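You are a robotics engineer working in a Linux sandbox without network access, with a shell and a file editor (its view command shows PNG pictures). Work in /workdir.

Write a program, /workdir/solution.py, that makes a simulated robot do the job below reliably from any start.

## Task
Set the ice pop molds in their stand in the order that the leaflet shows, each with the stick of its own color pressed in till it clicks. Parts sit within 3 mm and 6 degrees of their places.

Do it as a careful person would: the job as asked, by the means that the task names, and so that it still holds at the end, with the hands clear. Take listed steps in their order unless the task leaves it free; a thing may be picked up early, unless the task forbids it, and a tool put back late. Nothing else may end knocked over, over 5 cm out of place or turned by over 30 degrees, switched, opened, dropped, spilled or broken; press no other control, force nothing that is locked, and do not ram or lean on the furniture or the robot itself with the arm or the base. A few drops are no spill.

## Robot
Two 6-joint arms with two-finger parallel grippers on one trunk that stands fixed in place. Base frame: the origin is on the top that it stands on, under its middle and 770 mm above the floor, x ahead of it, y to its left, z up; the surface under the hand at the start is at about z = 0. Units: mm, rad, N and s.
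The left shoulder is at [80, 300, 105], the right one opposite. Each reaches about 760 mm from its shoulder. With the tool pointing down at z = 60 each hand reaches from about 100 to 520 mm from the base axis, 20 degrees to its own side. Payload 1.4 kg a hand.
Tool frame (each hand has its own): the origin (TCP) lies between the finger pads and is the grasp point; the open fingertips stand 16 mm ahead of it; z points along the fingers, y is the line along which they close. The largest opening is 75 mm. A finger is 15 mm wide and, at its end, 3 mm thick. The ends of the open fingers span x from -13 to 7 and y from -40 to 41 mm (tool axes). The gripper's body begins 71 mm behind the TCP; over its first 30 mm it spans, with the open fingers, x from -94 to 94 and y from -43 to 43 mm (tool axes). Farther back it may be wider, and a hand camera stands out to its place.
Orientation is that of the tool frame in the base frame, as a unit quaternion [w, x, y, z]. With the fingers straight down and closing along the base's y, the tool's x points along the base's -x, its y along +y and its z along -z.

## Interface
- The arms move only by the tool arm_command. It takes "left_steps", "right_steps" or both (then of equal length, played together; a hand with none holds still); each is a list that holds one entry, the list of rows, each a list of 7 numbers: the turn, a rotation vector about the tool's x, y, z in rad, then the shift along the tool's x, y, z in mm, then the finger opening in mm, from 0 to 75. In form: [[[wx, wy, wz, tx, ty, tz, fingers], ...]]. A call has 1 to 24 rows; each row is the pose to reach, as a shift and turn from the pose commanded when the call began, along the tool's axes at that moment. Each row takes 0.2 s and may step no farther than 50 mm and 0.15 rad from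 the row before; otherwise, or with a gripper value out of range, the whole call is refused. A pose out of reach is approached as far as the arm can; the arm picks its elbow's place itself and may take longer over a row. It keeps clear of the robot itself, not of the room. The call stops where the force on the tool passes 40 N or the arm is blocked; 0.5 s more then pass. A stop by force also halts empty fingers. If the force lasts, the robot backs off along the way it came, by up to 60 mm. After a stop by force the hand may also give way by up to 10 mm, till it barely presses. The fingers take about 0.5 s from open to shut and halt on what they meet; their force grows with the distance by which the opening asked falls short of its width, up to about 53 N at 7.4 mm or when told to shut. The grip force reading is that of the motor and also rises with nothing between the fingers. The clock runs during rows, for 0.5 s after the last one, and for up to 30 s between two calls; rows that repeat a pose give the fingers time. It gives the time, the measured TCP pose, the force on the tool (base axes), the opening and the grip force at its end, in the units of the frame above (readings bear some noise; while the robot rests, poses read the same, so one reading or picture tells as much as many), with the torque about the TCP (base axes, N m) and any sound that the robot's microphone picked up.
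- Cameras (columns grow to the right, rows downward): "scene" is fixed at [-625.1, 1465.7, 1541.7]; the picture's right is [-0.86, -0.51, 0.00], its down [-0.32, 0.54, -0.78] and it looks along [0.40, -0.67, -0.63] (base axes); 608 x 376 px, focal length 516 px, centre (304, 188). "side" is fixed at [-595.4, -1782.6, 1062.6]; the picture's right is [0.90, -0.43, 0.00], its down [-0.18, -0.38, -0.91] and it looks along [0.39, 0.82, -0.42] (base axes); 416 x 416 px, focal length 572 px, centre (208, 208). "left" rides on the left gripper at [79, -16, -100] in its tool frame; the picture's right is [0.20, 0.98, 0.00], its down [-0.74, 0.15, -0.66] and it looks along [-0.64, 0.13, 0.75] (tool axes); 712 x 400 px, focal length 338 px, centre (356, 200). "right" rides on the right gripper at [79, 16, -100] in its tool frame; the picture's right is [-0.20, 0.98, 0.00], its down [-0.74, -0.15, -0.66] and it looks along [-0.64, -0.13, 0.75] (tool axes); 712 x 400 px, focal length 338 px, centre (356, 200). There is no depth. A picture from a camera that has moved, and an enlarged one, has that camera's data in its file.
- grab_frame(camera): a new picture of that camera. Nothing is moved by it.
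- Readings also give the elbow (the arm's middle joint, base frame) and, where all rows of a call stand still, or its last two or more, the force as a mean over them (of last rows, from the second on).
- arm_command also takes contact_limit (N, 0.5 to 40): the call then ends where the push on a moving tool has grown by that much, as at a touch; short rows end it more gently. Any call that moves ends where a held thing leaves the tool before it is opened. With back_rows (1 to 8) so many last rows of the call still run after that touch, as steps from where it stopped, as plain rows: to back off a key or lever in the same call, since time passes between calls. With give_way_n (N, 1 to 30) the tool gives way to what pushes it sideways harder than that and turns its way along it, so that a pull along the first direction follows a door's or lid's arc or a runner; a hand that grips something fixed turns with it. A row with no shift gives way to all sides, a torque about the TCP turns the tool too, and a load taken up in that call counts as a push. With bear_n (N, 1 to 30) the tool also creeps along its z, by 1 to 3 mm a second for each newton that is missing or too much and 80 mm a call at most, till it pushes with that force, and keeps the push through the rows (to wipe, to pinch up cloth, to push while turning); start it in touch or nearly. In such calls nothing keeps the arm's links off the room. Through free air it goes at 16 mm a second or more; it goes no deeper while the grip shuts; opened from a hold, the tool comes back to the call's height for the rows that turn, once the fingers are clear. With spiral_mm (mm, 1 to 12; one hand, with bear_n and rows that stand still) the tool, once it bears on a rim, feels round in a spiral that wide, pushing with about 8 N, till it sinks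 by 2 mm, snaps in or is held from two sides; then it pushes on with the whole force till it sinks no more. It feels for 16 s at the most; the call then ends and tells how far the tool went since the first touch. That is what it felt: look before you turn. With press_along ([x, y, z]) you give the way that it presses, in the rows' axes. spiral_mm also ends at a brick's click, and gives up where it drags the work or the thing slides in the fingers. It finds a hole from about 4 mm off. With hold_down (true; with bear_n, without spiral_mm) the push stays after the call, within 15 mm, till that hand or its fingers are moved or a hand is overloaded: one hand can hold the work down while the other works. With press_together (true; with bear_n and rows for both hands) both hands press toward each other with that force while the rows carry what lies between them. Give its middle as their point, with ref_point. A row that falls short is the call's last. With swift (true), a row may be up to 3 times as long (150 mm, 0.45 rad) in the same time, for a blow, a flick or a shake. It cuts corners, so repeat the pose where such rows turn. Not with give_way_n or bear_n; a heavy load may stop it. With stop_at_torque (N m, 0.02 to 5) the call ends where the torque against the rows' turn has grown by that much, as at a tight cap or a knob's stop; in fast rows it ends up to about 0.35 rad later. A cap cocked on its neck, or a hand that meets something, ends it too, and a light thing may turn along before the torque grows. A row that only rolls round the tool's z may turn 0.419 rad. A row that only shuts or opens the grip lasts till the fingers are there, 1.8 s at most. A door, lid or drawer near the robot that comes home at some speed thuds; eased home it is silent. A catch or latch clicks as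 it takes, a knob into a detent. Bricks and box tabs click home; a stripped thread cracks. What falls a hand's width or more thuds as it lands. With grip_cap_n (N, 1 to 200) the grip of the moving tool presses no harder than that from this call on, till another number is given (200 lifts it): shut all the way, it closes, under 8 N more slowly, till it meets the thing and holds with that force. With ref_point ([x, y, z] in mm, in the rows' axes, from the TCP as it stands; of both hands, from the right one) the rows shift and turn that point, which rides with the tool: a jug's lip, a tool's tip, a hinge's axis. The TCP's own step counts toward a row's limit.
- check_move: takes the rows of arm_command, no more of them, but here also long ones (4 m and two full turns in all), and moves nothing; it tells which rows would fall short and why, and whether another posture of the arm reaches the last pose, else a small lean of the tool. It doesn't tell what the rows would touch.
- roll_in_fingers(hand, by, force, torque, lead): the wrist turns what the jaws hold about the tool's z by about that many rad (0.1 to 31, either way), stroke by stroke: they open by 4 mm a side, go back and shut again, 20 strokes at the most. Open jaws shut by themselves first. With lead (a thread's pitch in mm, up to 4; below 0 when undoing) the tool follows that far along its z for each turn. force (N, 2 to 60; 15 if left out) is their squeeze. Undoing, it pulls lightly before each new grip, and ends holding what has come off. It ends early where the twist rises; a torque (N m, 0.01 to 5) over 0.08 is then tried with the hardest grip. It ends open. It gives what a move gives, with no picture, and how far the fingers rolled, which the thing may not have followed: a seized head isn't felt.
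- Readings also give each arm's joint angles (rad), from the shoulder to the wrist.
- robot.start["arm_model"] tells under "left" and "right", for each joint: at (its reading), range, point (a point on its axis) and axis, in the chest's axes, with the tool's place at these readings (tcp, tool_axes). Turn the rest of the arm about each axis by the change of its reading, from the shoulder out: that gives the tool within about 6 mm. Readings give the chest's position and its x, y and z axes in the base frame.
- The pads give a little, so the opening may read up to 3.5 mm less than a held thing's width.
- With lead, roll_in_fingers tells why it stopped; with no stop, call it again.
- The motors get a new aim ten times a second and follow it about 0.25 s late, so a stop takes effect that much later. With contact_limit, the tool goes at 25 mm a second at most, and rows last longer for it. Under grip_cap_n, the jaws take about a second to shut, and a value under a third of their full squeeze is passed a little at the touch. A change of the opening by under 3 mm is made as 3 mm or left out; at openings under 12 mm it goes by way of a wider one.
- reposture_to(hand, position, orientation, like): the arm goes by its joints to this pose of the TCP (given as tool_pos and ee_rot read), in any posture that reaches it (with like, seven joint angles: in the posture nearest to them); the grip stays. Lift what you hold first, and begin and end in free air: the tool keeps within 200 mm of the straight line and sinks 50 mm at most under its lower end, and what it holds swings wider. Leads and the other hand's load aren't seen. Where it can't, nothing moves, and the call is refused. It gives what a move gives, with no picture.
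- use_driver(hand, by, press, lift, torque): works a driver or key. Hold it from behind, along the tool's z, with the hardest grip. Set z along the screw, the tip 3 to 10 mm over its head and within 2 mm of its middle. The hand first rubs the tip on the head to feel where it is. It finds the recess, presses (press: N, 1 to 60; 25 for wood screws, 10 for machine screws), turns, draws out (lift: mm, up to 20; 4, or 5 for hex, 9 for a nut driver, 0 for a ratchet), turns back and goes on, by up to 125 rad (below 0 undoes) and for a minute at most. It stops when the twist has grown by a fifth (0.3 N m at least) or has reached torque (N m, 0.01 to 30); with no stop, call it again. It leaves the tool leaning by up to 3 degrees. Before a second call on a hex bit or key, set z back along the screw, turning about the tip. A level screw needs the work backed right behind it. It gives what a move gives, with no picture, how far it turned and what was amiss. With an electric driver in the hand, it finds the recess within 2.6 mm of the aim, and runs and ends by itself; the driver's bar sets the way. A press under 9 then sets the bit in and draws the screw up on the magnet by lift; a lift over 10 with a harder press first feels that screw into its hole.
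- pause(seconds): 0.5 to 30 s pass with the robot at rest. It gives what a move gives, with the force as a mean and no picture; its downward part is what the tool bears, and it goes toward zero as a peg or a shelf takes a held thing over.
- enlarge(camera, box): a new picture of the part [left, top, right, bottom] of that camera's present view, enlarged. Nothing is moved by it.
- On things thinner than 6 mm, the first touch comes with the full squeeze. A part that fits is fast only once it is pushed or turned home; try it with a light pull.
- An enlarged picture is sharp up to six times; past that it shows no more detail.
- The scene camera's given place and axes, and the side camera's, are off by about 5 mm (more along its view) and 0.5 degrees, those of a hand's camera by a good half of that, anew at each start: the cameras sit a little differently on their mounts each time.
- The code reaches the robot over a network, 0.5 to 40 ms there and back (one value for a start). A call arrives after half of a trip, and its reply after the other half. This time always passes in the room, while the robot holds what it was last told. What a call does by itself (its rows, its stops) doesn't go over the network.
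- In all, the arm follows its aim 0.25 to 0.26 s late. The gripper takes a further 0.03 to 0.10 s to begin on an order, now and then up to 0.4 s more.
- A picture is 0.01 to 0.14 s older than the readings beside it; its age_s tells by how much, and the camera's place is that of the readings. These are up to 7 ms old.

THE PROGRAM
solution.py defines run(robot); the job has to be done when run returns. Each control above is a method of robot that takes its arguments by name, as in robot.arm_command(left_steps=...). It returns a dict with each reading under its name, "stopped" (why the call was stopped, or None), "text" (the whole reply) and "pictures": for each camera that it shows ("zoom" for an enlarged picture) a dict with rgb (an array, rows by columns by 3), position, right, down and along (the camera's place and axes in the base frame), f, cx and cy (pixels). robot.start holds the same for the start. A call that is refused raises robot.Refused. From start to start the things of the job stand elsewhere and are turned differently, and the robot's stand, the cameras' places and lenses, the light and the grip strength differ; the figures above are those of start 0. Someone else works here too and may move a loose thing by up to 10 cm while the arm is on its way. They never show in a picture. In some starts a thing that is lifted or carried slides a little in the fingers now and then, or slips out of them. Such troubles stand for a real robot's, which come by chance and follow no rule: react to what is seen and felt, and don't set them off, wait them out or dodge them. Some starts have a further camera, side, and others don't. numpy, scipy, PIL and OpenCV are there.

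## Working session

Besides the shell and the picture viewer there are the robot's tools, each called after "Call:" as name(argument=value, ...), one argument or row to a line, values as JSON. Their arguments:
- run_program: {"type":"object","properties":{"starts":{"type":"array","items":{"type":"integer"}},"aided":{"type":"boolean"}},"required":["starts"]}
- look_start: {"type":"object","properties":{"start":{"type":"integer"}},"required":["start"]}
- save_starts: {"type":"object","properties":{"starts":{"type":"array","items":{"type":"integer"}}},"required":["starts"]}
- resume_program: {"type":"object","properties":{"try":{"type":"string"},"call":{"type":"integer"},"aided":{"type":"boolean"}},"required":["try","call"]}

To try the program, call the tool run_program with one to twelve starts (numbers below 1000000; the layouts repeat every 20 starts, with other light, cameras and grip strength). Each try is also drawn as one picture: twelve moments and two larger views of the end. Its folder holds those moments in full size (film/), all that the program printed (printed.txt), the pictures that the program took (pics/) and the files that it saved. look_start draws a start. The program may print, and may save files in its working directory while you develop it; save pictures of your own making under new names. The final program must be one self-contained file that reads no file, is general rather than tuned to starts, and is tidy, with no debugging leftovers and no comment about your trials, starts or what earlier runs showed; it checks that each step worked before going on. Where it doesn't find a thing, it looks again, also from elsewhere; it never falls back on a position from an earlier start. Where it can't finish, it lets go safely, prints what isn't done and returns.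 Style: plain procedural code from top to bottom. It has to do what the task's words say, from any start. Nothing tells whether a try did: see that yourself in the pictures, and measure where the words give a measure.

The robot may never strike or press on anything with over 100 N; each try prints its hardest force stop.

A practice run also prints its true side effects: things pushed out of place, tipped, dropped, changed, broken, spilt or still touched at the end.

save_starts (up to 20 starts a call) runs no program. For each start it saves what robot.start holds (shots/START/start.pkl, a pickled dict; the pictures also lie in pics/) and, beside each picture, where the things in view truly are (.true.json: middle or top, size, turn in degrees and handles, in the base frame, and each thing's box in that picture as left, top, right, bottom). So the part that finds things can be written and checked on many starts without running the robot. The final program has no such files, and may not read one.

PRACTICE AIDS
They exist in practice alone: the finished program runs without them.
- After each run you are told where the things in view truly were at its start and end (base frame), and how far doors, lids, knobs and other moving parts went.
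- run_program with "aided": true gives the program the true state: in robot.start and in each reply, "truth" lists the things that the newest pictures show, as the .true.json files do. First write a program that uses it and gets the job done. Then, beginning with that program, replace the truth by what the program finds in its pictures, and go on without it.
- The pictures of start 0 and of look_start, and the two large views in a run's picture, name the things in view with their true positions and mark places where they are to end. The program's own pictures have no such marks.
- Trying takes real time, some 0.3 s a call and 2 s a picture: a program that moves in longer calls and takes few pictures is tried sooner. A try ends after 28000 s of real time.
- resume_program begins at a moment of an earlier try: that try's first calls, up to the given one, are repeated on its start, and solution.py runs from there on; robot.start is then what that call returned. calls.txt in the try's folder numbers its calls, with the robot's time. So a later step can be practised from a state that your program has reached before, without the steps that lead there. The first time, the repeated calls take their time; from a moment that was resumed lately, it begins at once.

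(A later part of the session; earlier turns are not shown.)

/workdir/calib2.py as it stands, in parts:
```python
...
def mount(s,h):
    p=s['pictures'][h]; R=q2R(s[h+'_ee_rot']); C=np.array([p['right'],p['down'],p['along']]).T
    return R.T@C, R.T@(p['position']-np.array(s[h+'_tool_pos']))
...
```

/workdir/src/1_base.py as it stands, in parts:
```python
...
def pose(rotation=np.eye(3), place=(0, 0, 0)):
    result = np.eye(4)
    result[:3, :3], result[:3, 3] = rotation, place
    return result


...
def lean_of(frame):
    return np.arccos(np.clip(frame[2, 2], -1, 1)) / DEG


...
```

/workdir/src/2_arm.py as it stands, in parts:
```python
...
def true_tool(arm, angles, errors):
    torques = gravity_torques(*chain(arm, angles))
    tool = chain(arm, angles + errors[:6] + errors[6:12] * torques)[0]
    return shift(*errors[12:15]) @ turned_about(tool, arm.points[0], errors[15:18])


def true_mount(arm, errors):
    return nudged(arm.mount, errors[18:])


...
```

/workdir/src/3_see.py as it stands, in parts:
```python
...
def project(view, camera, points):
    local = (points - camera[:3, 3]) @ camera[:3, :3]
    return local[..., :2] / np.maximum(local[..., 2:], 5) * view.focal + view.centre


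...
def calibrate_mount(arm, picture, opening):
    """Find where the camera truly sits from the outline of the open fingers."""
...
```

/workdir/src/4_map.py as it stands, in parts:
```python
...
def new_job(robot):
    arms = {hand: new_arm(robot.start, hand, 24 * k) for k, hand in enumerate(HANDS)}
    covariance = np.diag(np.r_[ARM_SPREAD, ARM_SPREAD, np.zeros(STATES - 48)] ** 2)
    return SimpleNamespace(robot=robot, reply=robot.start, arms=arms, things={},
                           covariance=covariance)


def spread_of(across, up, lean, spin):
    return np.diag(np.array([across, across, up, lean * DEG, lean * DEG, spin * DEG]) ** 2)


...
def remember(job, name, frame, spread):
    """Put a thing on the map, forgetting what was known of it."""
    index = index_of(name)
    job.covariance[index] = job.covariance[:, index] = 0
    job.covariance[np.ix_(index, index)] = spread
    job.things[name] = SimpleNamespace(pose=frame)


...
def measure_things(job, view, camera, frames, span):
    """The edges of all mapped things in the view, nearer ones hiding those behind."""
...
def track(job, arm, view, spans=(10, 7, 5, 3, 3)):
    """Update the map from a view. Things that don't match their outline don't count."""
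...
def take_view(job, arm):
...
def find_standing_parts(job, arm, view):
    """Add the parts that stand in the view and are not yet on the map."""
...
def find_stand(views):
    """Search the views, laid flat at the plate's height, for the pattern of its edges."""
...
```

```bash
cd /workdir; cat > build.sh <<'EOF'
#!/bin/bash
# concatenates the parts into core.py
cd /workdir
python3 - <<'PY'
import glob
parts=[open(f).read().strip('\n') for f in sorted(glob.glob('src/[0-9]_*.py'))]
open('core.py','w').write('\n\n\n'.join(parts)+'\n')
PY
EOF
chmod +x build.sh; ./build.sh
cat > dbg.py <<'EOF'
import numpy as np, cv2, pickle
from core import *
def draw(job,view,scale=1,arm=None):
    im=np.ascontiguousarray(view.image.astype(np.uint8)[...,::-1])
    im=cv2.resize(im,None,fx=scale,fy=scale,interpolation=cv2.INTER_CUBIC)
    def dots(pix,ok,col):
        for p,o in zip(pix,ok):
            cv2.circle(im,tuple(np.round(((p+0.5)*scale-0.5)*8).astype(int).tolist()),6,col if o else (0,0,255),-1,cv2.LINE_AA,3)
    ed=measure_things(job,view,view.camera,{n:t.pose for n,t in job.things.items()},3)
    for n,(pts,nor,off,clear) in ed.items():
        dots(project(view,view.camera,pts),clear&(np.abs(off)<1.6),(0,255,0) if n=='stand' else (255,255,255))
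    return im[::-1,::-1]
def montage(ims,cols,out):
    ims=list(ims)
    while len(ims)%cols: ims.append(np.zeros_like(ims[0]))
    cv2.imwrite(out,np.vstack([np.hstack(ims[k:k+cols]) for k in range(0,len(ims),cols)]))
class Fake:
    def __init__(s,start): s.start=start; s.next=None
    def grab_frame(s,camera): return s.next
def short(n): return n if n=='stand' else n[0][:3]+'_'+n[1][0]
def yaw(T): return (np.degrees(np.arctan2(T[1,0],T[0,0]))+90)%180-90
EOF
cat > t10.py <<'EOF'
import sys,time
from dbg import *
np.set_printoptions(precision=2,suppress=True,linewidth=200)
for s in range(20):
    st=pickle.load(open(f'shots/{s}/start.pkl','rb'))
    job=new_job(Fake(st))
    out=[]
    for h,arm in job.arms.items():
        t=time.time()
        ok=calibrate_mount(arm,st['pictures'][h],st[h+'_gripper_width'])
        out.append((ok,arm.mount[:3,3].round(1),(gap(arm.stated_mount,arm.mount)[3:]/DEG).round(2),round(time.time()-t,2)))
    print(s,out)
EOF
python3 t10.py
```

```text
0 [(True, array([ 77.7, -17.3, -98.6]), array([ 0.21,  0.02, -0.12]), 0.08), (True, array([  78.2,   17.5, -102.1]), array([ 0.2 , -0.12, -0.08]), 0.06)]
1 [(True, array([ 80.2, -17.4, -99.6]), array([ 0.08, -0.01, -0.06]), 0.06), (True, array([  81.5,   19. , -104.1]), array([ 0.02, -0.05,  0.  ]), 0.06)]
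2 [(True, array([ 78.4, -14.5, -99.5]), array([-0.1 ,  0.05,  0.05]), 0.06), (True, array([  79. ,   15.7, -101.9]), array([-0.13,  0.01,  0.08]), 0.06)]
3 [(True, array([  79.3,  -16.2, -100.3]), array([-0.04,  0.04,  0.03]), 0.06), (True, array([ 78.1,  14.7, -99.6]), array([ 0.02, -0.  , -0.  ]), 0.06)]
4 [(True, array([  76.5,  -17.1, -100.2]), array([-0.1 , -0.06,  0.05]), 0.06), (True, array([ 78.1,  18.9, -97.3]), array([-0.2 ,  0.05,  0.11]), 0.06)]
5 [(True, array([ 78.2, -14.7, -97. ]), array([-0.01,  0.02, -0.  ]), 0.06), (True, array([ 80.3,  16. , -98.4]), array([-0.07,  0.06,  0.05]), 0.06)]
6 [(True, array([ 76.3, -12.6, -95.4]), array([-0.11,  0.02,  0.07]), 0.06), (True, array([  82.6,   20.7, -106. ]), array([-0.19,  0.05,  0.09]), 0.06)]
7 [(True, array([  83.6,  -18.7, -101.5]), array([ 0.05, -0.03, -0.02]), 0.06), (True, array([ 79.7,  17.4, -94.4]), array([-0.28,  0.05,  0.15]), 0.06)]
8 [(True, array([  75.4,  -16.9, -100.7]), array([ 0.09,  0.01, -0.04]), 0.06), (True, array([  80.4,   14.9, -101.5]), array([-0.  ,  0.01,  0.  ]), 0.06)]
9 [(True, array([ 79.3, -16.6, -98.7]), array([-0.03, -0.03,  0.  ]), 0.06), (True, array([  76.7,   17.5, -103.6]), array([-0.14, -0.03,  0.09]), 0.06)]
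10 [(True, array([ 75.7, -17.1, -96.8]), array([ 0.05, -0.01, -0.03]), 0.06), (True, array([  81.3,   15.4, -100.9]), array([-0.12,  0.  ,  0.07]), 0.06)]
11 [(True, array([ 79.2, -16.9, -98.2]), array([-0.15,  0.  ,  0.1 ]), 0.07), (True, array([ 80.5,  15.1, -99.6]), array([-0.18,  0.04,  0.1 ]), 0.06)]
12 [(True, array([  78.8,  -16.5, -100.2]), array([-0.09, -0.04,  0.05]), 0.06), (True, array([  76.3,   15.2, -101.3]), array([-0.05,  0.02,  0.04]), 0.06)]
13 [(True, array([  82.2,  -18.5, -101.7]), array([ 0.06, -0.04, -0.05]), 0.06), (True, array([ 78.4,  14. , -96. ]), array([-0.03, -0.01,  0.03]), 0.06)]
14 [(True, array([  76.8,  -17.7, -102.8]), array([ 0.11,  0.03, -0.07]), 0.06), (True, array([  80. ,   14.7, -103.1]), array([-0.  ,  0.04,  0.01]), 0.06)]
15 [(True, array([ 83.3, -14.2, -99.9]), array([ 0.08,  0.04, -0.05]), 0.06), (True, array([  79.4,   15.9, -104.3]), array([ 0.03,  0.02, -0.01]), 0.06)]
16 [(True, array([ 76.9, -18.1, -99.5]), array([ 0.26,  0.07, -0.14]), 0.06), (True, array([ 77.4,  14.6, -97.3]), array([ 0.12, -0.04, -0.07]), 0.06)]
17 [(True, array([  76.6,  -18.5, -101.4]), array([ 0.09, -0.01, -0.05]), 0.06), (True, array([  76.7,   16.2, -100.3]), array([-0.18,  0.09,  0.09]), 0.06)]
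18 [(True, array([ 77.9, -14.3, -98.6]), array([ 0.18,  0.01, -0.09]), 0.06), (True, array([  81.5,   18.6, -107.5]), array([-0.09,  0.01,  0.08]), 0.06)]
19 [(True, array([  80.8,  -18.1, -101.2]), array([-0.1 , -0.03,  0.06]), 0.07), (True, array([  77.2,   15.6, -102. ]), array([ 0.11, -0.05, -0.05]), 0.06)]
```

```bash
cd /workdir; cat > t11.py <<'EOF'
import sys,time
from dbg import *
np.set_printoptions(precision=2,suppress=True,linewidth=200)
s=int(sys.argv[1])
st=pickle.load(open(f'shots/{s}/start.pkl','rb'))
log=pickle.load(open(f'runs/006_start{s}/log.pkl','rb'))
rob=Fake(st); job=new_job(rob)
for h,arm in job.arms.items(): calibrate_mount(arm,st['pictures'][h],st[h+'_gripper_width'])
for h,arm in job.arms.items():
    pics=[r for r in log if h in r.get('pictures',{}) and 'state' in r]
    ims=[]
    for k,r in enumerate(pics[:10]):
        rob.next=r; job.reply=r['state']; t=time.time()
        v=take_view(job,arm)
        track(job,arm,v,(20,16,12,8,5,3,3))
        find_standing_parts(job,arm,v)
        print(h,k,round(time.time()-t,2),{short(n):(round(a,2),c) for n,(a,c) in v.seen.items()})
        ims.append(draw(job,v))
    montage(ims[:6],2,f'v/{h}.png')
    for n,t in job.things.items(): print(short(n),t.pose[:3,3],round(yaw(t.pose),1),round(lean_of(t.pose),1))
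    print(arm.errors[:12]/DEG,arm.errors[12:15],arm.errors[15:18]/DEG,arm.errors[18:21],arm.errors[21:]/DEG)
EOF
python3 t11.py 1
```

```text
left 0 0.24 {'gre_m': (1.0, 41), 'tea_m': (0.88, 102), 'red_m': (0.89, 95), 'yel_m': (0.96, 67), 'pin_m': (0.89, 72), 'blu_m': (0.68, 60)}
left 1 0.19 {'tea_m': (0.97, 60), 'yel_m': (0.9, 81), 'blu_m': (0.82, 66), 'pin_m': (0.93, 71)}
left 2 0.14 {'red_m': (0.88, 51), 'tea_m': (1.0, 48), 'yel_m': (0.9, 80), 'blu_m': (0.88, 59), 'pin_m': (0.96, 78)}
left 3 0.23 {'pur_m': (0.97, 59), 'gre_m': (0.95, 57), 'tea_m': (0.8, 69), 'red_m': (0.87, 77), 'yel_m': (0.92, 64), 'pin_m': (0.9, 40)}
left 4 0.23 {'gre_m': (0.91, 47), 'pur_m': (0.98, 64), 'ora_m': (0.82, 87), 'red_m': (0.76, 55), 'tea_m': (0.94, 48), 'blu_m': (0.88, 24), 'yel_m': (0.85, 61), 'pin_m': (0.9, 48)}
left 5 0.16 {'tea_m': (1.0, 56), 'pur_m': (0.71, 48), 'pin_m': (0.9, 107), 'yel_m': (0.93, 72), 'gre_m': (0.94, 54), 'red_m': (0.98, 57), 'blu_m': (1.0, 67)}
left 6 0.15 {'tea_m': (1.0, 60), 'pur_m': (0.64, 67), 'pin_m': (0.79, 109), 'gre_m': (0.92, 51), 'yel_m': (0.92, 59), 'red_m': (0.87, 71), 'blu_m': (0.97, 69)}
left 7 0.15 {'tea_m': (1.0, 63), 'pin_m': (0.94, 103), 'pur_m': (0.83, 29), 'yel_m': (0.9, 71), 'gre_m': (0.92, 39), 'red_m': (0.91, 76), 'blu_m': (0.9, 31)}
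left 8 0.22 {'pin_m': (0.55, 42), 'yel_m': (0.9, 61), 'red_m': (1.0, 44), 'blu_m': (0.97, 75)}
left 9 0.16 {'tea_m': (0.89, 64), 'pur_m': (1.0, 34), 'pin_m': (0.88, 73), 'gre_m': (0.92, 52), 'yel_m': (0.89, 61), 'red_m': (1.0, 69), 'blu_m': (0.95, 64)}
red_m [324.79 228.14  96.6 ] -1.1 0.0
yel_m [402.93 303.48  96.58] 0.1 0.1
gre_m [246.52 227.9   97.49] -0.2 0.1
tea_m [324.47 378.66  97.42] -0.2 0.0
blu_m [402.84 227.96  96.9 ] 2.4 0.1
pin_m [402.78 379.02  96.61] -0.2 0.1
pur_m [246.46 303.25  97.35] -0.2 0.0
ora_m [246.01 378.34  97.07] -0.6 0.0
[ 0.16 -0.26  0.35  2.8   0.97  2.18  0.    0.04 -0.05  0.38  0.26  0.  ] [20.16 -1.56 -1.16] [-0.1  -0.2  -0.08] [-0.54 -0.25  0.25] [-0.14  0.2   0.1 ]
right 0 0.19 {'blu_s': (0.82, 77), 'yel_s': (0.8, 66), 'gre_s': (0.86, 58), 'pur_s': (0.71, 42)}
right 1 0.22 {'blu_s': (0.74, 84), 'yel_s': (0.36, 47), 'gre_s': (0.76, 55), 'pur_s': (0.72, 80)}
right 2 0.15 {'blu_s': (0.89, 61), 'pur_s': (0.59, 46), 'gre_s': (0.85, 66)}
right 3 0.15 {'blu_s': (0.68, 73), 'yel_s': (0.62, 40), 'gre_s': (0.75, 53), 'pur_s': (0.75, 56)}
right 4 0.26 {'pin_s': (0.6, 40), 'tea_s': (1.0, 31), 'red_s': (0.98, 57), 'yel_s': (0.68, 59), 'blu_s': (0.85, 65), 'pur_s': (0.8, 44), 'gre_s': (0.82, 17)}
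right 5 0.25 {'blu_s': (1.0, 56), 'gre_s': (0.87, 79), 'pin_s': (0.97, 68), 'ora_s': (0.79, 57), 'yel_s': (0.9, 30), 'tea_s': (0.8, 51), 'pur_s': (0.91, 47)}
right 6 0.18 {'blu_s': (0.87, 60), 'pin_s': (0.96, 57), 'gre_s': (0.77, 81), 'ora_s': (0.61, 59), 'tea_s': (0.81, 54), 'yel_s': (0.92, 36), 'pur_s': (0.87, 45)}
right 7 0.17 {'blu_s': (1.0, 18), 'gre_s': (0.9, 81), 'pin_s': (1.0, 21), 'ora_s': (0.69, 59), 'tea_s': (0.88, 60), 'yel_s': (0.93, 55), 'pur_s': (0.89, 47)}
right 8 0.17 {'gre_s': (0.78, 51), 'ora_s': (0.73, 77), 'yel_s': (0.95, 64), 'tea_s': (0.88, 57), 'pur_s': (0.93, 55)}
right 9 0.18 {'blu_s': (1.0, 21), 'gre_s': (0.76, 78), 'pin_s': (0.8, 46), 'ora_s': (0.71, 68), 'tea_s': (0.77, 52), 'yel_s': (0.91, 56), 'pur_s': (0.94, 53)}
red_m [324.79 228.14  96.6 ] -1.1 0.0
yel_m [402.93 303.48  96.58] 0.1 0.1
gre_m [246.52 227.9   97.49] -0.2 0.1
tea_m [324.47 378.66  97.42] -0.2 0.0
blu_m [402.84 227.96  96.9 ] 2.4 0.1
pin_m [402.78 379.02  96.61] -0.2 0.1
pur_m [246.46 303.25  97.35] -0.2 0.0
ora_m [246.01 378.34  97.07] -0.6 0.0
yel_s [ 313.45 -210.56  118.8 ] 0.4 0.9
gre_s [ 388.34 -360.62  119.04] -0.3 0.5
blu_s [ 313.64 -360.74  118.93] 0.6 1.2
pur_s [ 388.28 -209.95  119.26] 0.0 1.3
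red_s [ 233.43 -360.63  119.04] 0.1 0.9
tea_s [ 231.88 -210.69  118.8 ] 0.6 1.2
pin_s [ 234.06 -286.89  119.32] 0.1 1.1
ora_s [ 390.01 -284.9   118.81] -1.5 0.2
[-0.1  -0.68  0.17 -0.17 -1.88 -2.87  0.    0.02  0.01  0.32  0.31 -0.  ] [-2.87 -2.02  0.68] [ 0.36  0.3  -0.05] [ 0.99  0.15 -0.53] [ 0.16 -0.03 -0.04]
```

View /workdir/v/right.png

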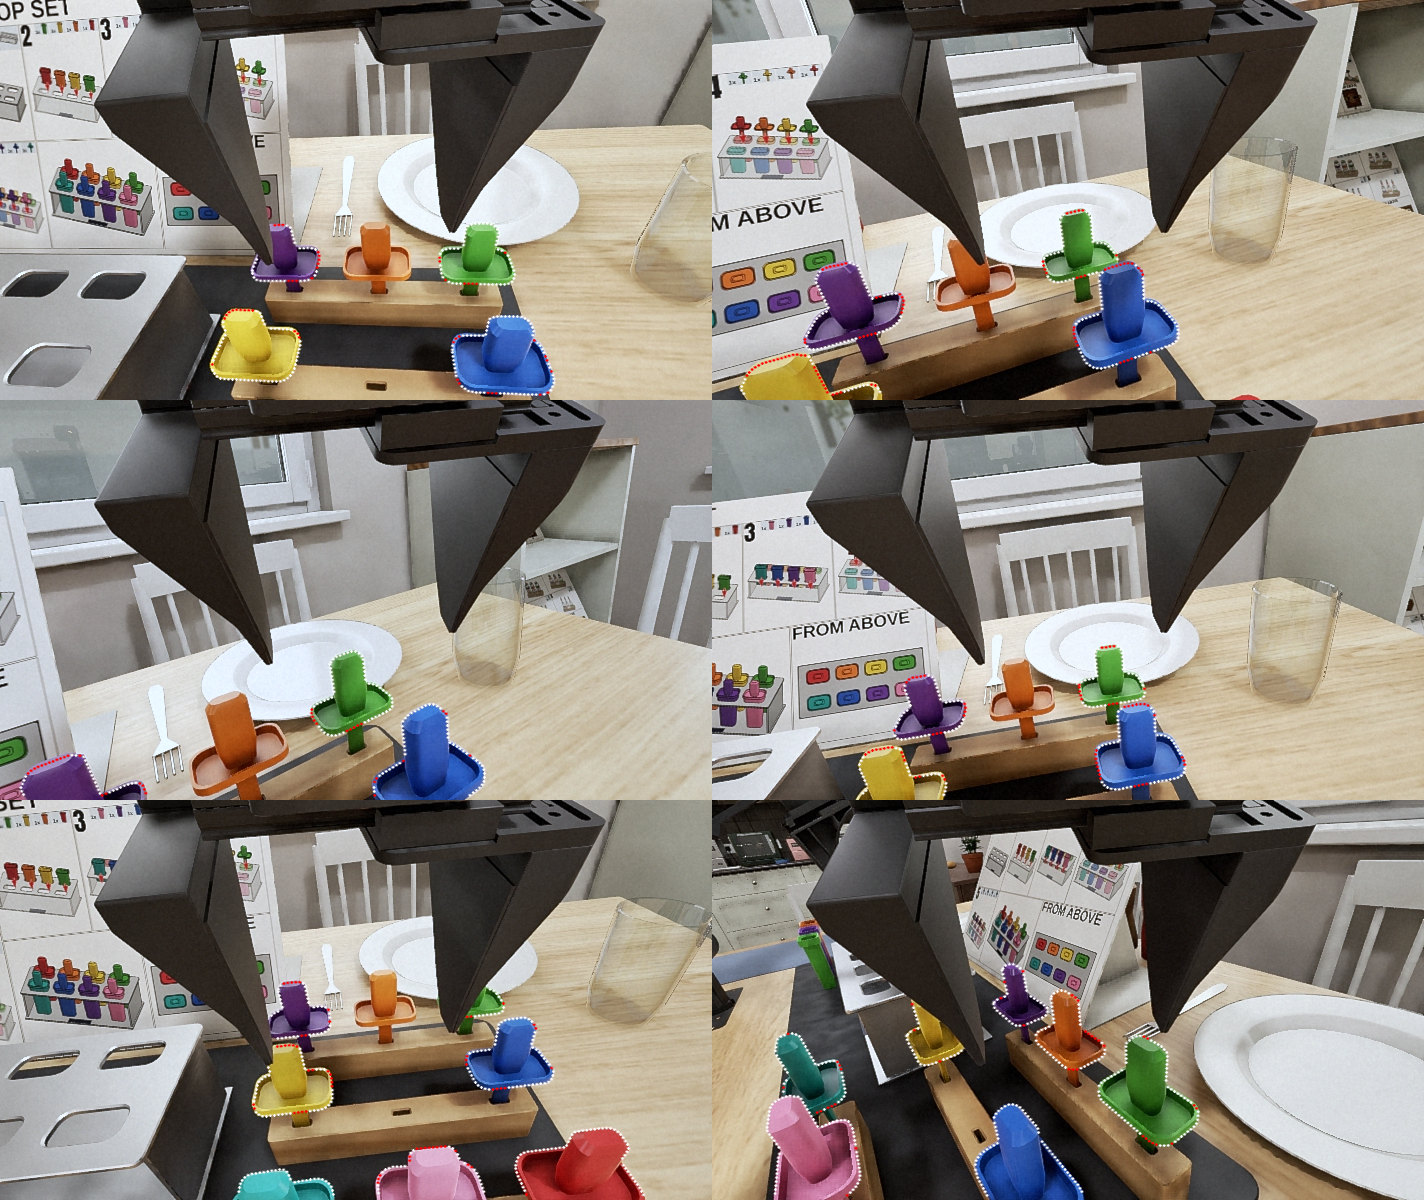

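View /workdir/v/left.png

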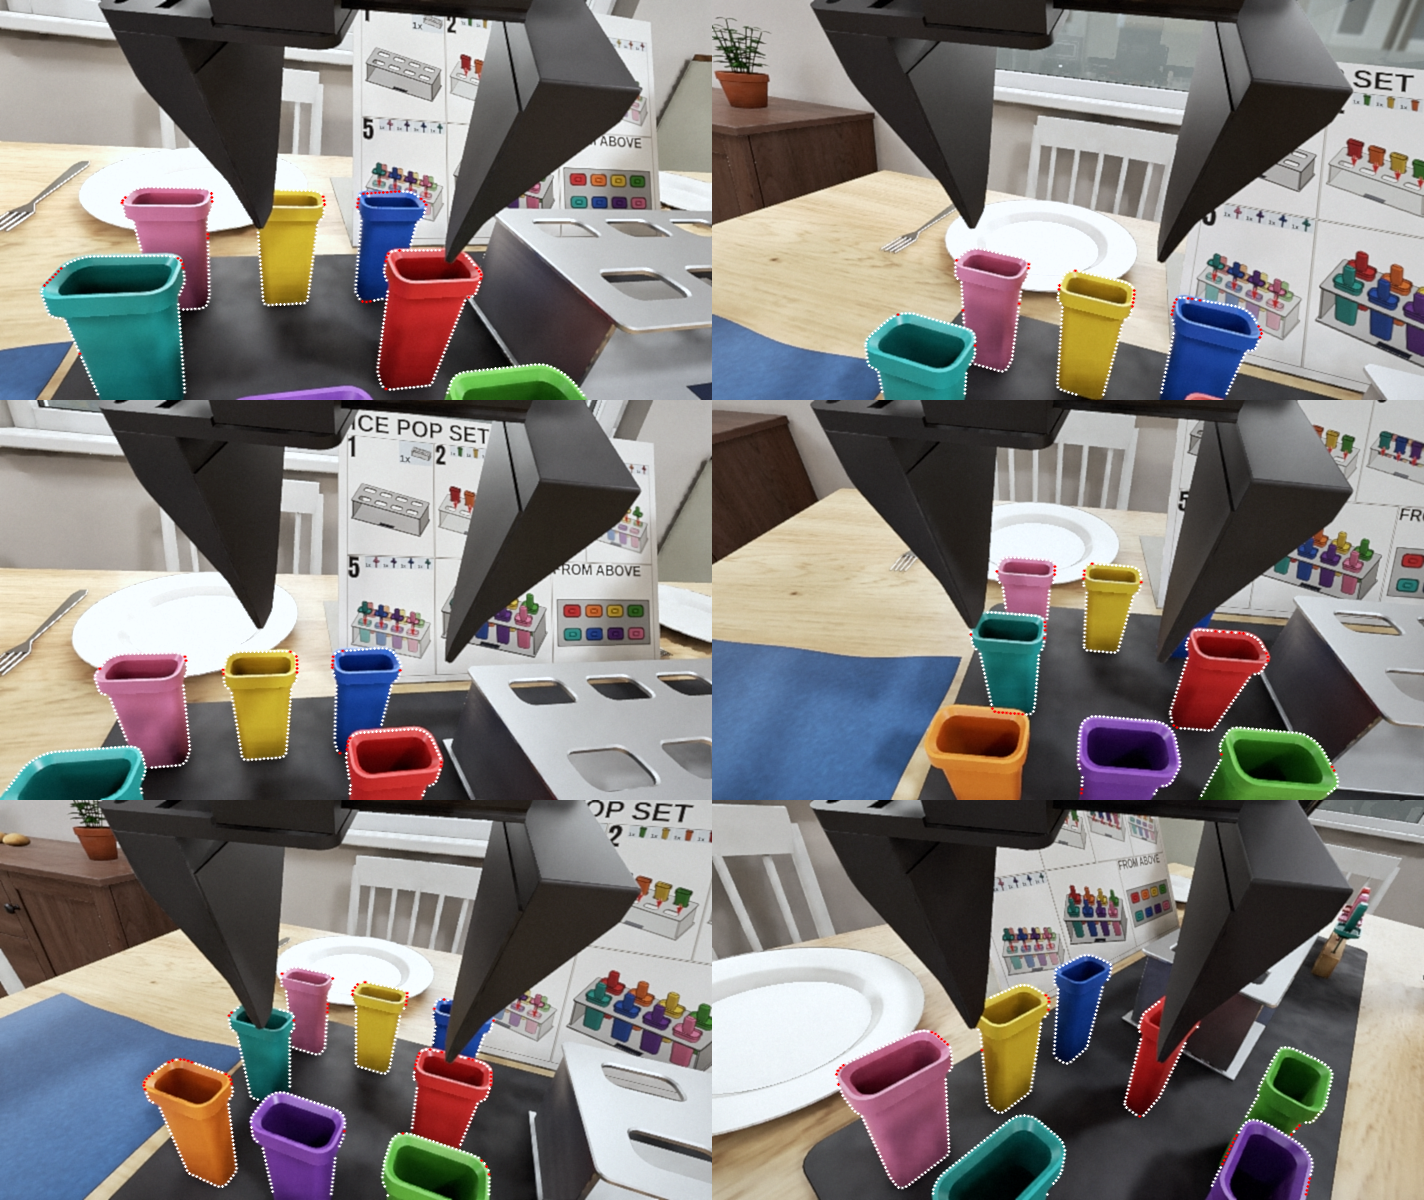

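```bash
cd /workdir; python3 - <<'EOF'
import cv2,numpy as np,pickle
log=pickle.load(open('runs/006_start1/log.pkl','rb'))
L=[r['pictures']['left']['rgb'][::-1,::-1,::-1] for r in log if 'left' in r.get('pictures',{}) and 'state' in r]
R=[r['pictures']['right']['rgb'][::-1,::-1,::-1] for r in log if 'right' in r.get('pictures',{}) and 'state' in r]
def z(im,x,y,w=150,h=150,s=4): return cv2.resize(im[y:y+h,x:x+w],None,fx=s,fy=s,interpolation=cv2.INTER_CUBIC)
a=np.hstack([z(L[0],40,240),z(L[0],100,170)])
b=np.hstack([z(R[2],170,250),z(R[1],340,240)])
cv2.imwrite('v/a.png',np.vstack([a,b]))
EOF
```

```text
(no output)
```

View /workdir/v/a.png

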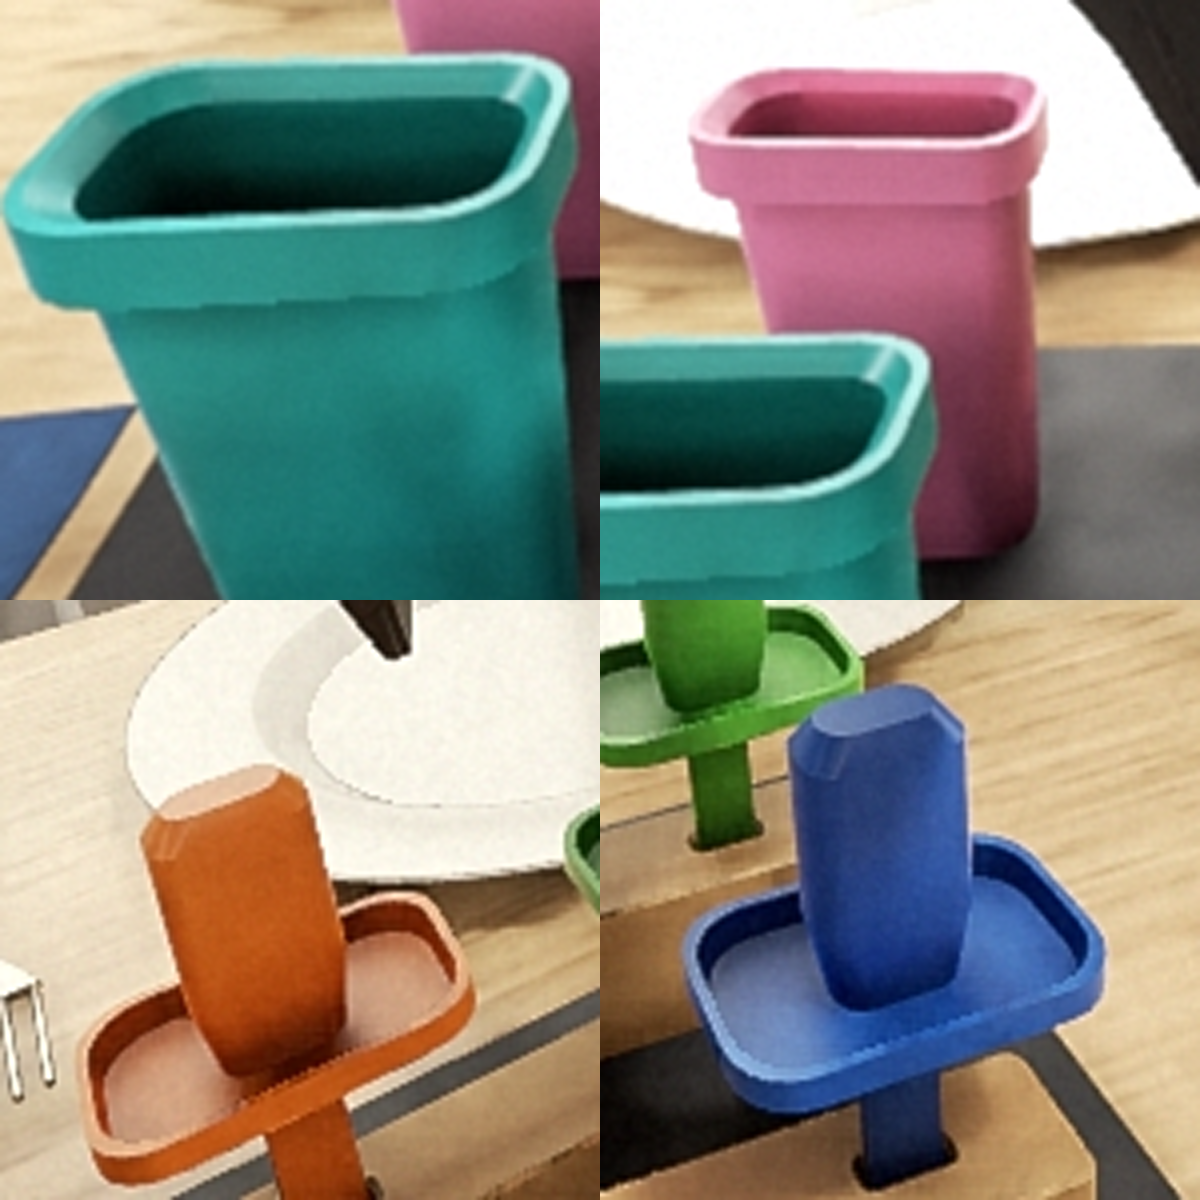

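```bash
cd /workdir; cat > t12.py <<'EOF'
import sys,time
from dbg import *
np.set_printoptions(precision=2,suppress=True,linewidth=200)
s=int(sys.argv[1])
st=pickle.load(open(f'shots/{s}/start.pkl','rb'))
log=pickle.load(open(f'runs/006_start{s}/log.pkl','rb'))
rob=Fake(st); job=new_job(rob)
for h,arm in job.arms.items(): calibrate_mount(arm,st['pictures'][h],st[h+'_gripper_width'])
for h,arm in job.arms.items():
    pics=[r for r in log if h in r.get('pictures',{}) and 'state' in r]
    ims=[];views=[]
    for k,r in enumerate(pics):
        rob.next=r; job.reply=r['state']; t=time.time()
        v=take_view(job,arm)
        if k<10:
            stand=job.things.pop('stand',None)
            track(job,arm,v,(20,16,12,8,5,3,3))
            find_standing_parts(job,arm,v)
            if stand: job.things['stand']=stand
            continue
        if k<13:
            views.append(v)
            T=find_stand(views); print('found',T[:3,3],yaw(T),round(time.time()-t,2))
            if k<12: continue
            if 'stand' not in job.things: remember(job,'stand',T,spread_of(8,1,0.1,3))
        track(job,arm,v,(24,20,16,12,8,5,3,3) if k==12 else (10,7,5,3,3))
        T=job.things['stand'].pose
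        print(h,k,round(time.time()-t,2),T[:3,3],round(yaw(T),2),gap(true_tool(arm,v.angles,arm.errors)@true_mount(arm,arm.errors),v.camera)*[1,1,1,57,57,57],{short(n):(round(a,2),c) for n,(a,c) in v.seen.items()})
        ims.append(draw(job,v))
    montage(ims[::2][:6],2,f'v/{h}.png')
    print(arm.errors[:12]/DEG,arm.errors[12:15],arm.errors[15:18]/DEG,arm.errors[18:21],arm.errors[21:]/DEG)
for n,t in job.things.items(): print(short(n),t.pose[:3,3],round(yaw(t.pose),1),round(lean_of(t.pose),1))
EOF
python3 t12.py 1
```

```text
found [334.   6.  95.] 0.0 0.5
found [334.   6.  95.] 0.0 0.51
found [334.   6.  95.] 0.0 0.52
left 12 0.68 [334.21   7.71  95.67] 0.02 [-0.04  0.04 -0.08  0.15 -0.1   0.07] {'red_m': (0.27, 15), 'blu_m': (0.79, 71), 'yel_m': (0.83, 46), 'stand': (0.92, 385)}
left 13 0.09 [334.02   7.53  95.61] -0.07 [ 0.11 -0.05 -0.17  0.17 -0.14  0.08] {'blu_m': (0.77, 53), 'stand': (0.9, 381)}
left 14 0.11 [333.99   7.56  95.56] -0.14 [-0.18  0.05 -0.09  0.05 -0.04  0.08] {'red_m': (0.68, 28), 'blu_m': (0.75, 76), 'stand': (0.96, 296)}
left 15 0.07 [333.95   7.46  95.47] -0.15 [-0.28  0.56  0.23  0.17 -0.02  0.13] {'stand': (0.93, 331)}
left 16 0.07 [333.89   7.47  95.43] -0.17 [ 0.09 -0.02  0.23  0.05  0.04  0.  ] {'stand': (0.9, 301)}
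left 17 0.08 [333.93   7.46  95.43] -0.18 [-0.56 -0.8  -0.02  0.16  0.01 -0.1 ] {'stand': (0.89, 353)}
left 18 0.08 [333.87   7.42  95.41] -0.19 [ 0.73  0.17 -0.84 -0.01 -0.05 -0.02] {'blu_m': (0.7, 10), 'stand': (0.89, 391)}
left 19 0.07 [333.87   7.41  95.37] -0.18 [-0.06  0.16  0.46  0.2   0.08 -0.06] {'stand': (0.93, 289)}
left 20 0.1 [333.77   7.25  95.29] -0.17 [-0.01  0.08 -0.37 -0.    0.12 -0.32] {'gre_m': (1.0, 19), 'red_m': (0.97, 89), 'blu_m': (0.93, 68), 'yel_m': (0.94, 63), 'stand': (0.9, 567)}
left 21 0.09 [333.63   7.15  95.31] -0.23 [ 0.57  0.35 -0.18  0.08  0.24 -0.05] {'blu_m': (0.76, 67), 'yel_m': (0.81, 32), 'stand': (0.86, 398)}
left 22 0.1 [333.72   7.09  95.41] -0.16 [-0.13 -0.5   0.14  0.02  0.04 -0.18] {'gre_m': (1.0, 27), 'pur_m': (1.0, 12), 'red_m': (0.88, 73), 'blu_m': (0.86, 51), 'tea_m': (1.0, 38), 'yel_m': (0.86, 56), 'pin_m': (0.92, 76), 'stand': (0.78, 452)}
left 23 0.1 [333.7    7.07  95.52] -0.17 [ 0.3   0.4  -0.1  -0.05 -0.03 -0.05] {'red_m': (0.68, 34), 'blu_m': (0.85, 84), 'yel_m': (0.89, 27), 'stand': (0.88, 456)}
left 24 0.1 [333.82   7.07  95.46] -0.12 [ 0.42 -0.19 -0.25  0.03  0.16 -0.11] {'gre_m': (1.0, 46), 'red_m': (0.96, 101), 'blu_m': (0.83, 52), 'yel_m': (0.78, 46), 'tea_m': (0.97, 34), 'pin_m': (0.93, 76), 'stand': (0.91, 422)}
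[ 0.17 -0.01  0.14  3.02  0.96  2.23  0.    0.04 -0.03  0.41  0.37 -0.  ] [21.2  -1.72 -2.21] [-0.06 -0.68 -0.09] [-0.95 -0.4   0.46] [-0.12  0.34  0.18]
found [320.  16.  95.] 0.0 0.47
found [320.  14.  95.] 0.0 0.49
found [322.  14.  95.] 0.0 0.49
right 12 0.57 [329.22   7.31  95.63] -0.26 [ 0.47  0.23 -0.29 -0.23 -0.06  0.03] {'pur_s': (0.64, 74), 'stand': (0.94, 318)}
right 13 0.09 [329.28   7.26  95.58] -0.24 [ 0.05  0.43 -0.1  -0.15 -0.05  0.03] {'pur_s': (0.62, 40), 'stand': (0.93, 266)}
right 14 0.09 [329.26   7.31  95.54] -0.22 [ 0.39 -0.3  -0.32 -0.12 -0.01  0.01] {'pur_s': (0.61, 49), 'stand': (0.93, 324)}
right 15 0.07 [329.28   7.31  95.47] -0.2 [-0.1  -0.48  0.35 -0.09  0.08 -0.09] {'stand': (0.87, 329)}
right 16 0.08 [329.25   7.32  95.45] -0.22 [ 0.04 -0.08  0.25 -0.05  0.02  0.19] {'stand': (0.91, 330)}
right 17 0.08 [329.24   7.34  95.42] -0.21 [ 0.02 -0.54  0.1  -0.15  0.07 -0.11] {'gre_m': (0.86, 36), 'red_m': (0.96, 24), 'stand': (0.95, 292)}
right 18 0.09 [329.22   7.34  95.42] -0.24 [-0.28  0.34  0.2  -0.    0.11  0.2 ] {'red_m': (1.0, 12), 'gre_m': (0.84, 57), 'blu_m': (0.96, 27), 'stand': (0.94, 241)}
right 19 0.09 [329.21   7.34  95.41] -0.24 [ 0.08 -0.18  0.03 -0.08  0.02 -0.08] {'gre_m': (0.83, 54), 'red_m': (0.96, 25), 'blu_m': (0.89, 28), 'stand': (0.95, 246)}
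right 20 0.12 [329.29   7.38  95.23] -0.24 [ 0.1   0.06 -0.13  0.05  0.16  0.28] {'yel_s': (0.65, 34), 'pur_s': (0.9, 77), 'red_m': (0.94, 49), 'stand': (0.86, 519)}
right 21 0.11 [329.21   7.38  95.25] -0.25 [ 0.03  0.18  0.07 -0.11  0.06  0.29] {'tea_s': (0.89, 54), 'yel_s': (0.67, 70), 'pin_s': (1.0, 30), 'pur_s': (0.74, 23), 'ora_s': (0.76, 55), 'blu_s': (0.89, 28), 'gre_s': (0.93, 58), 'stand': (0.82, 482)}
right 22 0.1 [329.19   7.33  95.28] -0.27 [-0.06  0.48  0.12 -0.12 -0.15  0.16] {'yel_s': (0.69, 80), 'pur_s': (0.76, 63), 'ora_s': (0.73, 78), 'stand': (0.93, 436)}
right 23 0.11 [329.21   7.36  95.24] -0.26 [ 0.28 -0.26 -0.42  0.01 -0.04 -0.03] {'yel_s': (0.82, 85), 'pur_s': (0.88, 65), 'ora_s': (0.75, 36), 'red_m': (1.0, 24), 'stand': (0.91, 477)}
right 24 0.11 [329.2    7.38  95.26] -0.26 [-0.02  0.31 -0.03 -0.03  0.14  0.18] {'tea_s': (1.0, 16), 'yel_s': (0.69, 75), 'pur_s': (0.76, 42), 'ora_s': (0.75, 64), 'gre_s': (0.87, 39), 'stand': (0.85, 442)}
[-0.61 -0.15  0.45  0.03 -1.84 -3.23  0.    0.06  0.02  0.28  0.36  0.  ] [ 6.75 -1.21  0.81] [-0.03 -0.68 -0.31] [ 1.01  0.2  -0.54] [-0.03  0.09 -0.06]
red_m [320.41 227.83  96.57] -1.1 0.1
yel_m [398.89 302.89  96.59] -0.4 0.1
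gre_m [242.24 227.86  97.5 ] -0.5 0.0
tea_m [320.7  378.28  97.49] -0.5 0.0
blu_m [398.62 227.32  96.78] 1.5 0.1
pin_m [399.08 378.38  96.64] -0.7 0.1
pur_m [242.43 303.16  97.39] -0.3 0.0
ora_m [242.37 378.32  97.07] -0.8 0.0
yel_s [ 320.27 -213.04  118.55] -0.0 1.1
gre_s [ 393.97 -363.44  119.12] -0.8 0.4
blu_s [ 319.47 -362.99  119.21] 0.2 1.4
pur_s [ 394.78 -213.14  118.87] -0.6 0.8
red_s [ 239.57 -362.42  119.06] -0.3 1.0
tea_s [ 238.74 -212.69  119.  ] 0.1 1.2
pin_s [ 240.31 -288.27  119.44] -0.3 0.9
ora_s [ 396.05 -287.97  118.71] -1.9 0.5
stand [329.2    7.38  95.26] -0.3 0.1
```

```bash
cd /workdir; df -h . | tail -1; du -sh runs; head -12 runs/006_start1/calls.txt | cut -c1-200; python3 - <<'EOF'
import pickle,cv2,numpy as np
log=pickle.load(open('runs/006_start1/log.pkl','rb'))
r=log[3]; print(r.keys(), r['pictures']['left'].keys())
im=cv2.imread('runs/006_start1/pics/004_left.png')[...,::-1]
print(np.abs(im.astype(int)-r['pictures']['left']['rgb']).max())
print(log[2]['text'])
st=pickle.load(open('shots/1/start.pkl','rb'))
print(st['arm_model']['left'])
import json
print(json.load(open('shots/1/pics/000_left.true.json')))
EOF
```

```text
/dev/vda        252G  1.8G   80G   3% /
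189M	runs
1 1.4 s arm_command
2 2.7 s arm_command
3 4.0 s arm_command
4 4.0 s grab_frame
5 5.3 s arm_command
6 5.3 s grab_frame
7 6.6 s arm_command
8 6.6 s grab_frame
9 7.9 s arm_command
10 7.9 s grab_frame
11 9.1 s arm_command
12 9.1 s grab_frame
dict_keys(['stopped', 'text', 'taken', 'truth', 'pictures', 'state']) dict_keys(['position', 'right', 'down', 'along', 'f', 'cx', 'cy', 'age_s', 'rgb'])
0
time: 4.0
left_tool_pos: [293.7, 283.3, 147.6]
left_ee_rot: [0.229, 0.201, 0.951, -0.055]
left_force: [1.9, -1.0, 2.0]
left_moment: [-0.02, 0.04, 0.07]
left_gripper_width: 75.0
left_finger_force: 0.1
left_joint angles: [-0.002, -0.389, 0.0, 2.066, 1.03, 1.374, -0.374]
left_elbow: [-20.0, 299.9, 349.0]
right_tool_pos: [380.5, -294.6, 191.0]
right_ee_rot: [0.199, 0.0, 0.98, 0.007]
right_force: [0.9, 1.1, 0.7]
right_moment: [0.01, -0.01, 0.02]
right_gripper_width: 75.0
right_finger_force: 0.0
right_joint angles: [0.01, 0.009, 0.0, 1.56, 1.171, 1.56, 0.014]
right_elbow: [82.0, -300.0, 369.0]
left joints allow a turn about the tool's z of: [1.745, -2.618]
chest position: [0.1, -0.0, 104.9]
chest axes: [[1.0, 0.0, 0.0], [0.0, 1.0, 0.0], [0.0, 0.0, 1.0]]
{'at': [0.00681, 0.44995, 0.0, 1.32383, 1.38562, 1.56765, 0.00628], 'range': [[-2.58309, 3.01942], [-1.53589, 2.05949], [0.0, 0.0], [0.03491, 3.05433], [-1.53589, 1.53589], [0.03491, 3.10669], [-2.05949, 2.05949]], 'point': [[60.0, 300.0, -40.9], [80.0, 299.8, 0.0], [80.0, 299.8, 0.0], [194.8, 299.1, 237.8], [446.9, 297.4, 247.1], [485.1, 297.1, 172.4], [445.0, 297.3, 137.8]], 'axis': [[0.0, 0.0, -1.0], [0.0068, 1.0, 0.0], [0.0, 0.0, 0.0], [0.0068, 1.0, 0.0], [0.0068, 1.0, 0.0], [0.9998, -0.0068, -0.0177], [0.0178, 0.003, 0.9998]], 'slides': [False, False, False, False, False, False, False], 'tcp': [398.6, 296.9, 7.7], 'tool_axes':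 [[-0.9998, 0.0005, 0.0178], [0.0004, 1.0, -0.003], [-0.0178, -0.003, -0.9998]]}
{'time_s': 0.0, 'things': [{'name': 'red ice pop mold', 'centre': [315.0, 230.0, 53.0], 'size': [49.0, 29.0, 88.0], 'yaw': -90.0, 'tilt': 0, 'foot_top_z': [9.0, 97.0]}, {'name': 'orange ice pop mold', 'centre': [237.0, 380.0, 53.0], 'size': [49.0, 29.0, 88.0], 'yaw': -90.0, 'tilt': 0, 'foot_top_z': [9.0, 97.0]}, {'name': 'yellow ice pop mold', 'centre': [393.0, 305.0, 53.0], 'size': [49.0, 29.0, 88.0], 'yaw': -90.0, 'tilt': 0, 'foot_top_z': [9.0, 97.0], 'box': [319, 67, 442, 194]}, {'name': 'green ice pop mold', 'centre': [237.0, 230.0, 53.0], 'size': [49.0, 29.0, 88.0], 'yaw': -90.0, 'tilt': 0, 'foot_top_z': [9.0, 97.0]}, {'name': 'teal ice pop mold', 'centre': [315.0, 380.0, 53.0], 'size': [49.0, 29.0, 88.0], 'yaw': -90.0, 'tilt': 0, 'foot_top_z': [9.0, 97.0], 'box': [552, 0, 712, 53]}, {'name': 'blue ice pop mold', 'centre': [393.0, 230.0, 53.0], 'size': [49.0, 29.0, 88.0], 'yaw': -90.0, 'tilt': 0, 'foot_top_z': [9.0, 97.0], 'box': [115, 36, 275, 163]}, {'name': 'purple ice pop mold', 'centre': [237.0, 305.0, 53.0], 'size': [49.0, 29.0, 88.0], 'yaw': -90.0, 'tilt': 0, 'foot_top_z': [9.0, 97.0]}, {'name': 'pink ice pop mold', 'centre': [393.0, 380.0, 53.0], 'size': [49.0, 29.0, 88.0], 'yaw': -90.0, 'tilt': 0, 'foot_top_z': [9.0, 97.0], 'box': [451, 95, 599, 220]}, {'name': 'red ice pop stick', 'centre': [237.0, -360.0, 66.0], 'size': [53.0, 33.0, 106.0], 'yaw': -90.0, 'tilt': 0, 'foot_top_z': [13.0, 119.0]}, {'name': 'orange ice pop stick', 'centre': [393.0, -285.0, 66.0], 'size': [53.0, 33.0, 106.0], 'yaw': -90.0, 'tilt': 0, 'foot_top_z': [13.0, 119.0]}, {'name': 'yellow ice pop stick', 'centre': [316.0, -210.0, 66.0], 'size': [53.0, 33.0, 106.0], 'yaw': -90.0, 'tilt': 1, 'foot_top_z': [13.0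, 119.0]}, {'name': 'green ice pop stick', 'centre': [392.0, -360.0, 66.0], 'size': [53.0, 33.0, 106.0], 'yaw': -90.0, 'tilt': 1, 'foot_top_z': [13.0, 119.0]}, {'name': 'teal ice pop stick', 'centre': [236.0, -210.0, 66.0], 'size': [53.0, 33.0, 106.0], 'yaw': -90.0, 'tilt': 1, 'foot_top_z': [13.0, 119.0]}, {'name': 'blue ice pop stick', 'centre': [316.0, -360.0, 66.0], 'size': [53.0, 33.0, 106.0], 'yaw': -90.0, 'tilt': 1, 'foot_top_z': [13.0, 119.0]}, {'name': 'purple ice pop stick', 'centre': [392.0, -210.0, 66.0], 'size': [53.0, 33.0, 106.0], 'yaw': -90.0, 'tilt': 1, 'foot_top_z': [13.0, 119.0]}, {'name': 'pink ice pop stick', 'centre': [237.0, -285.0, 66.0], 'size': [53.0, 33.0, 106.0], 'yaw': -90.0, 'tilt': 0, 'foot_top_z': [13.0, 119.0]}]}
```

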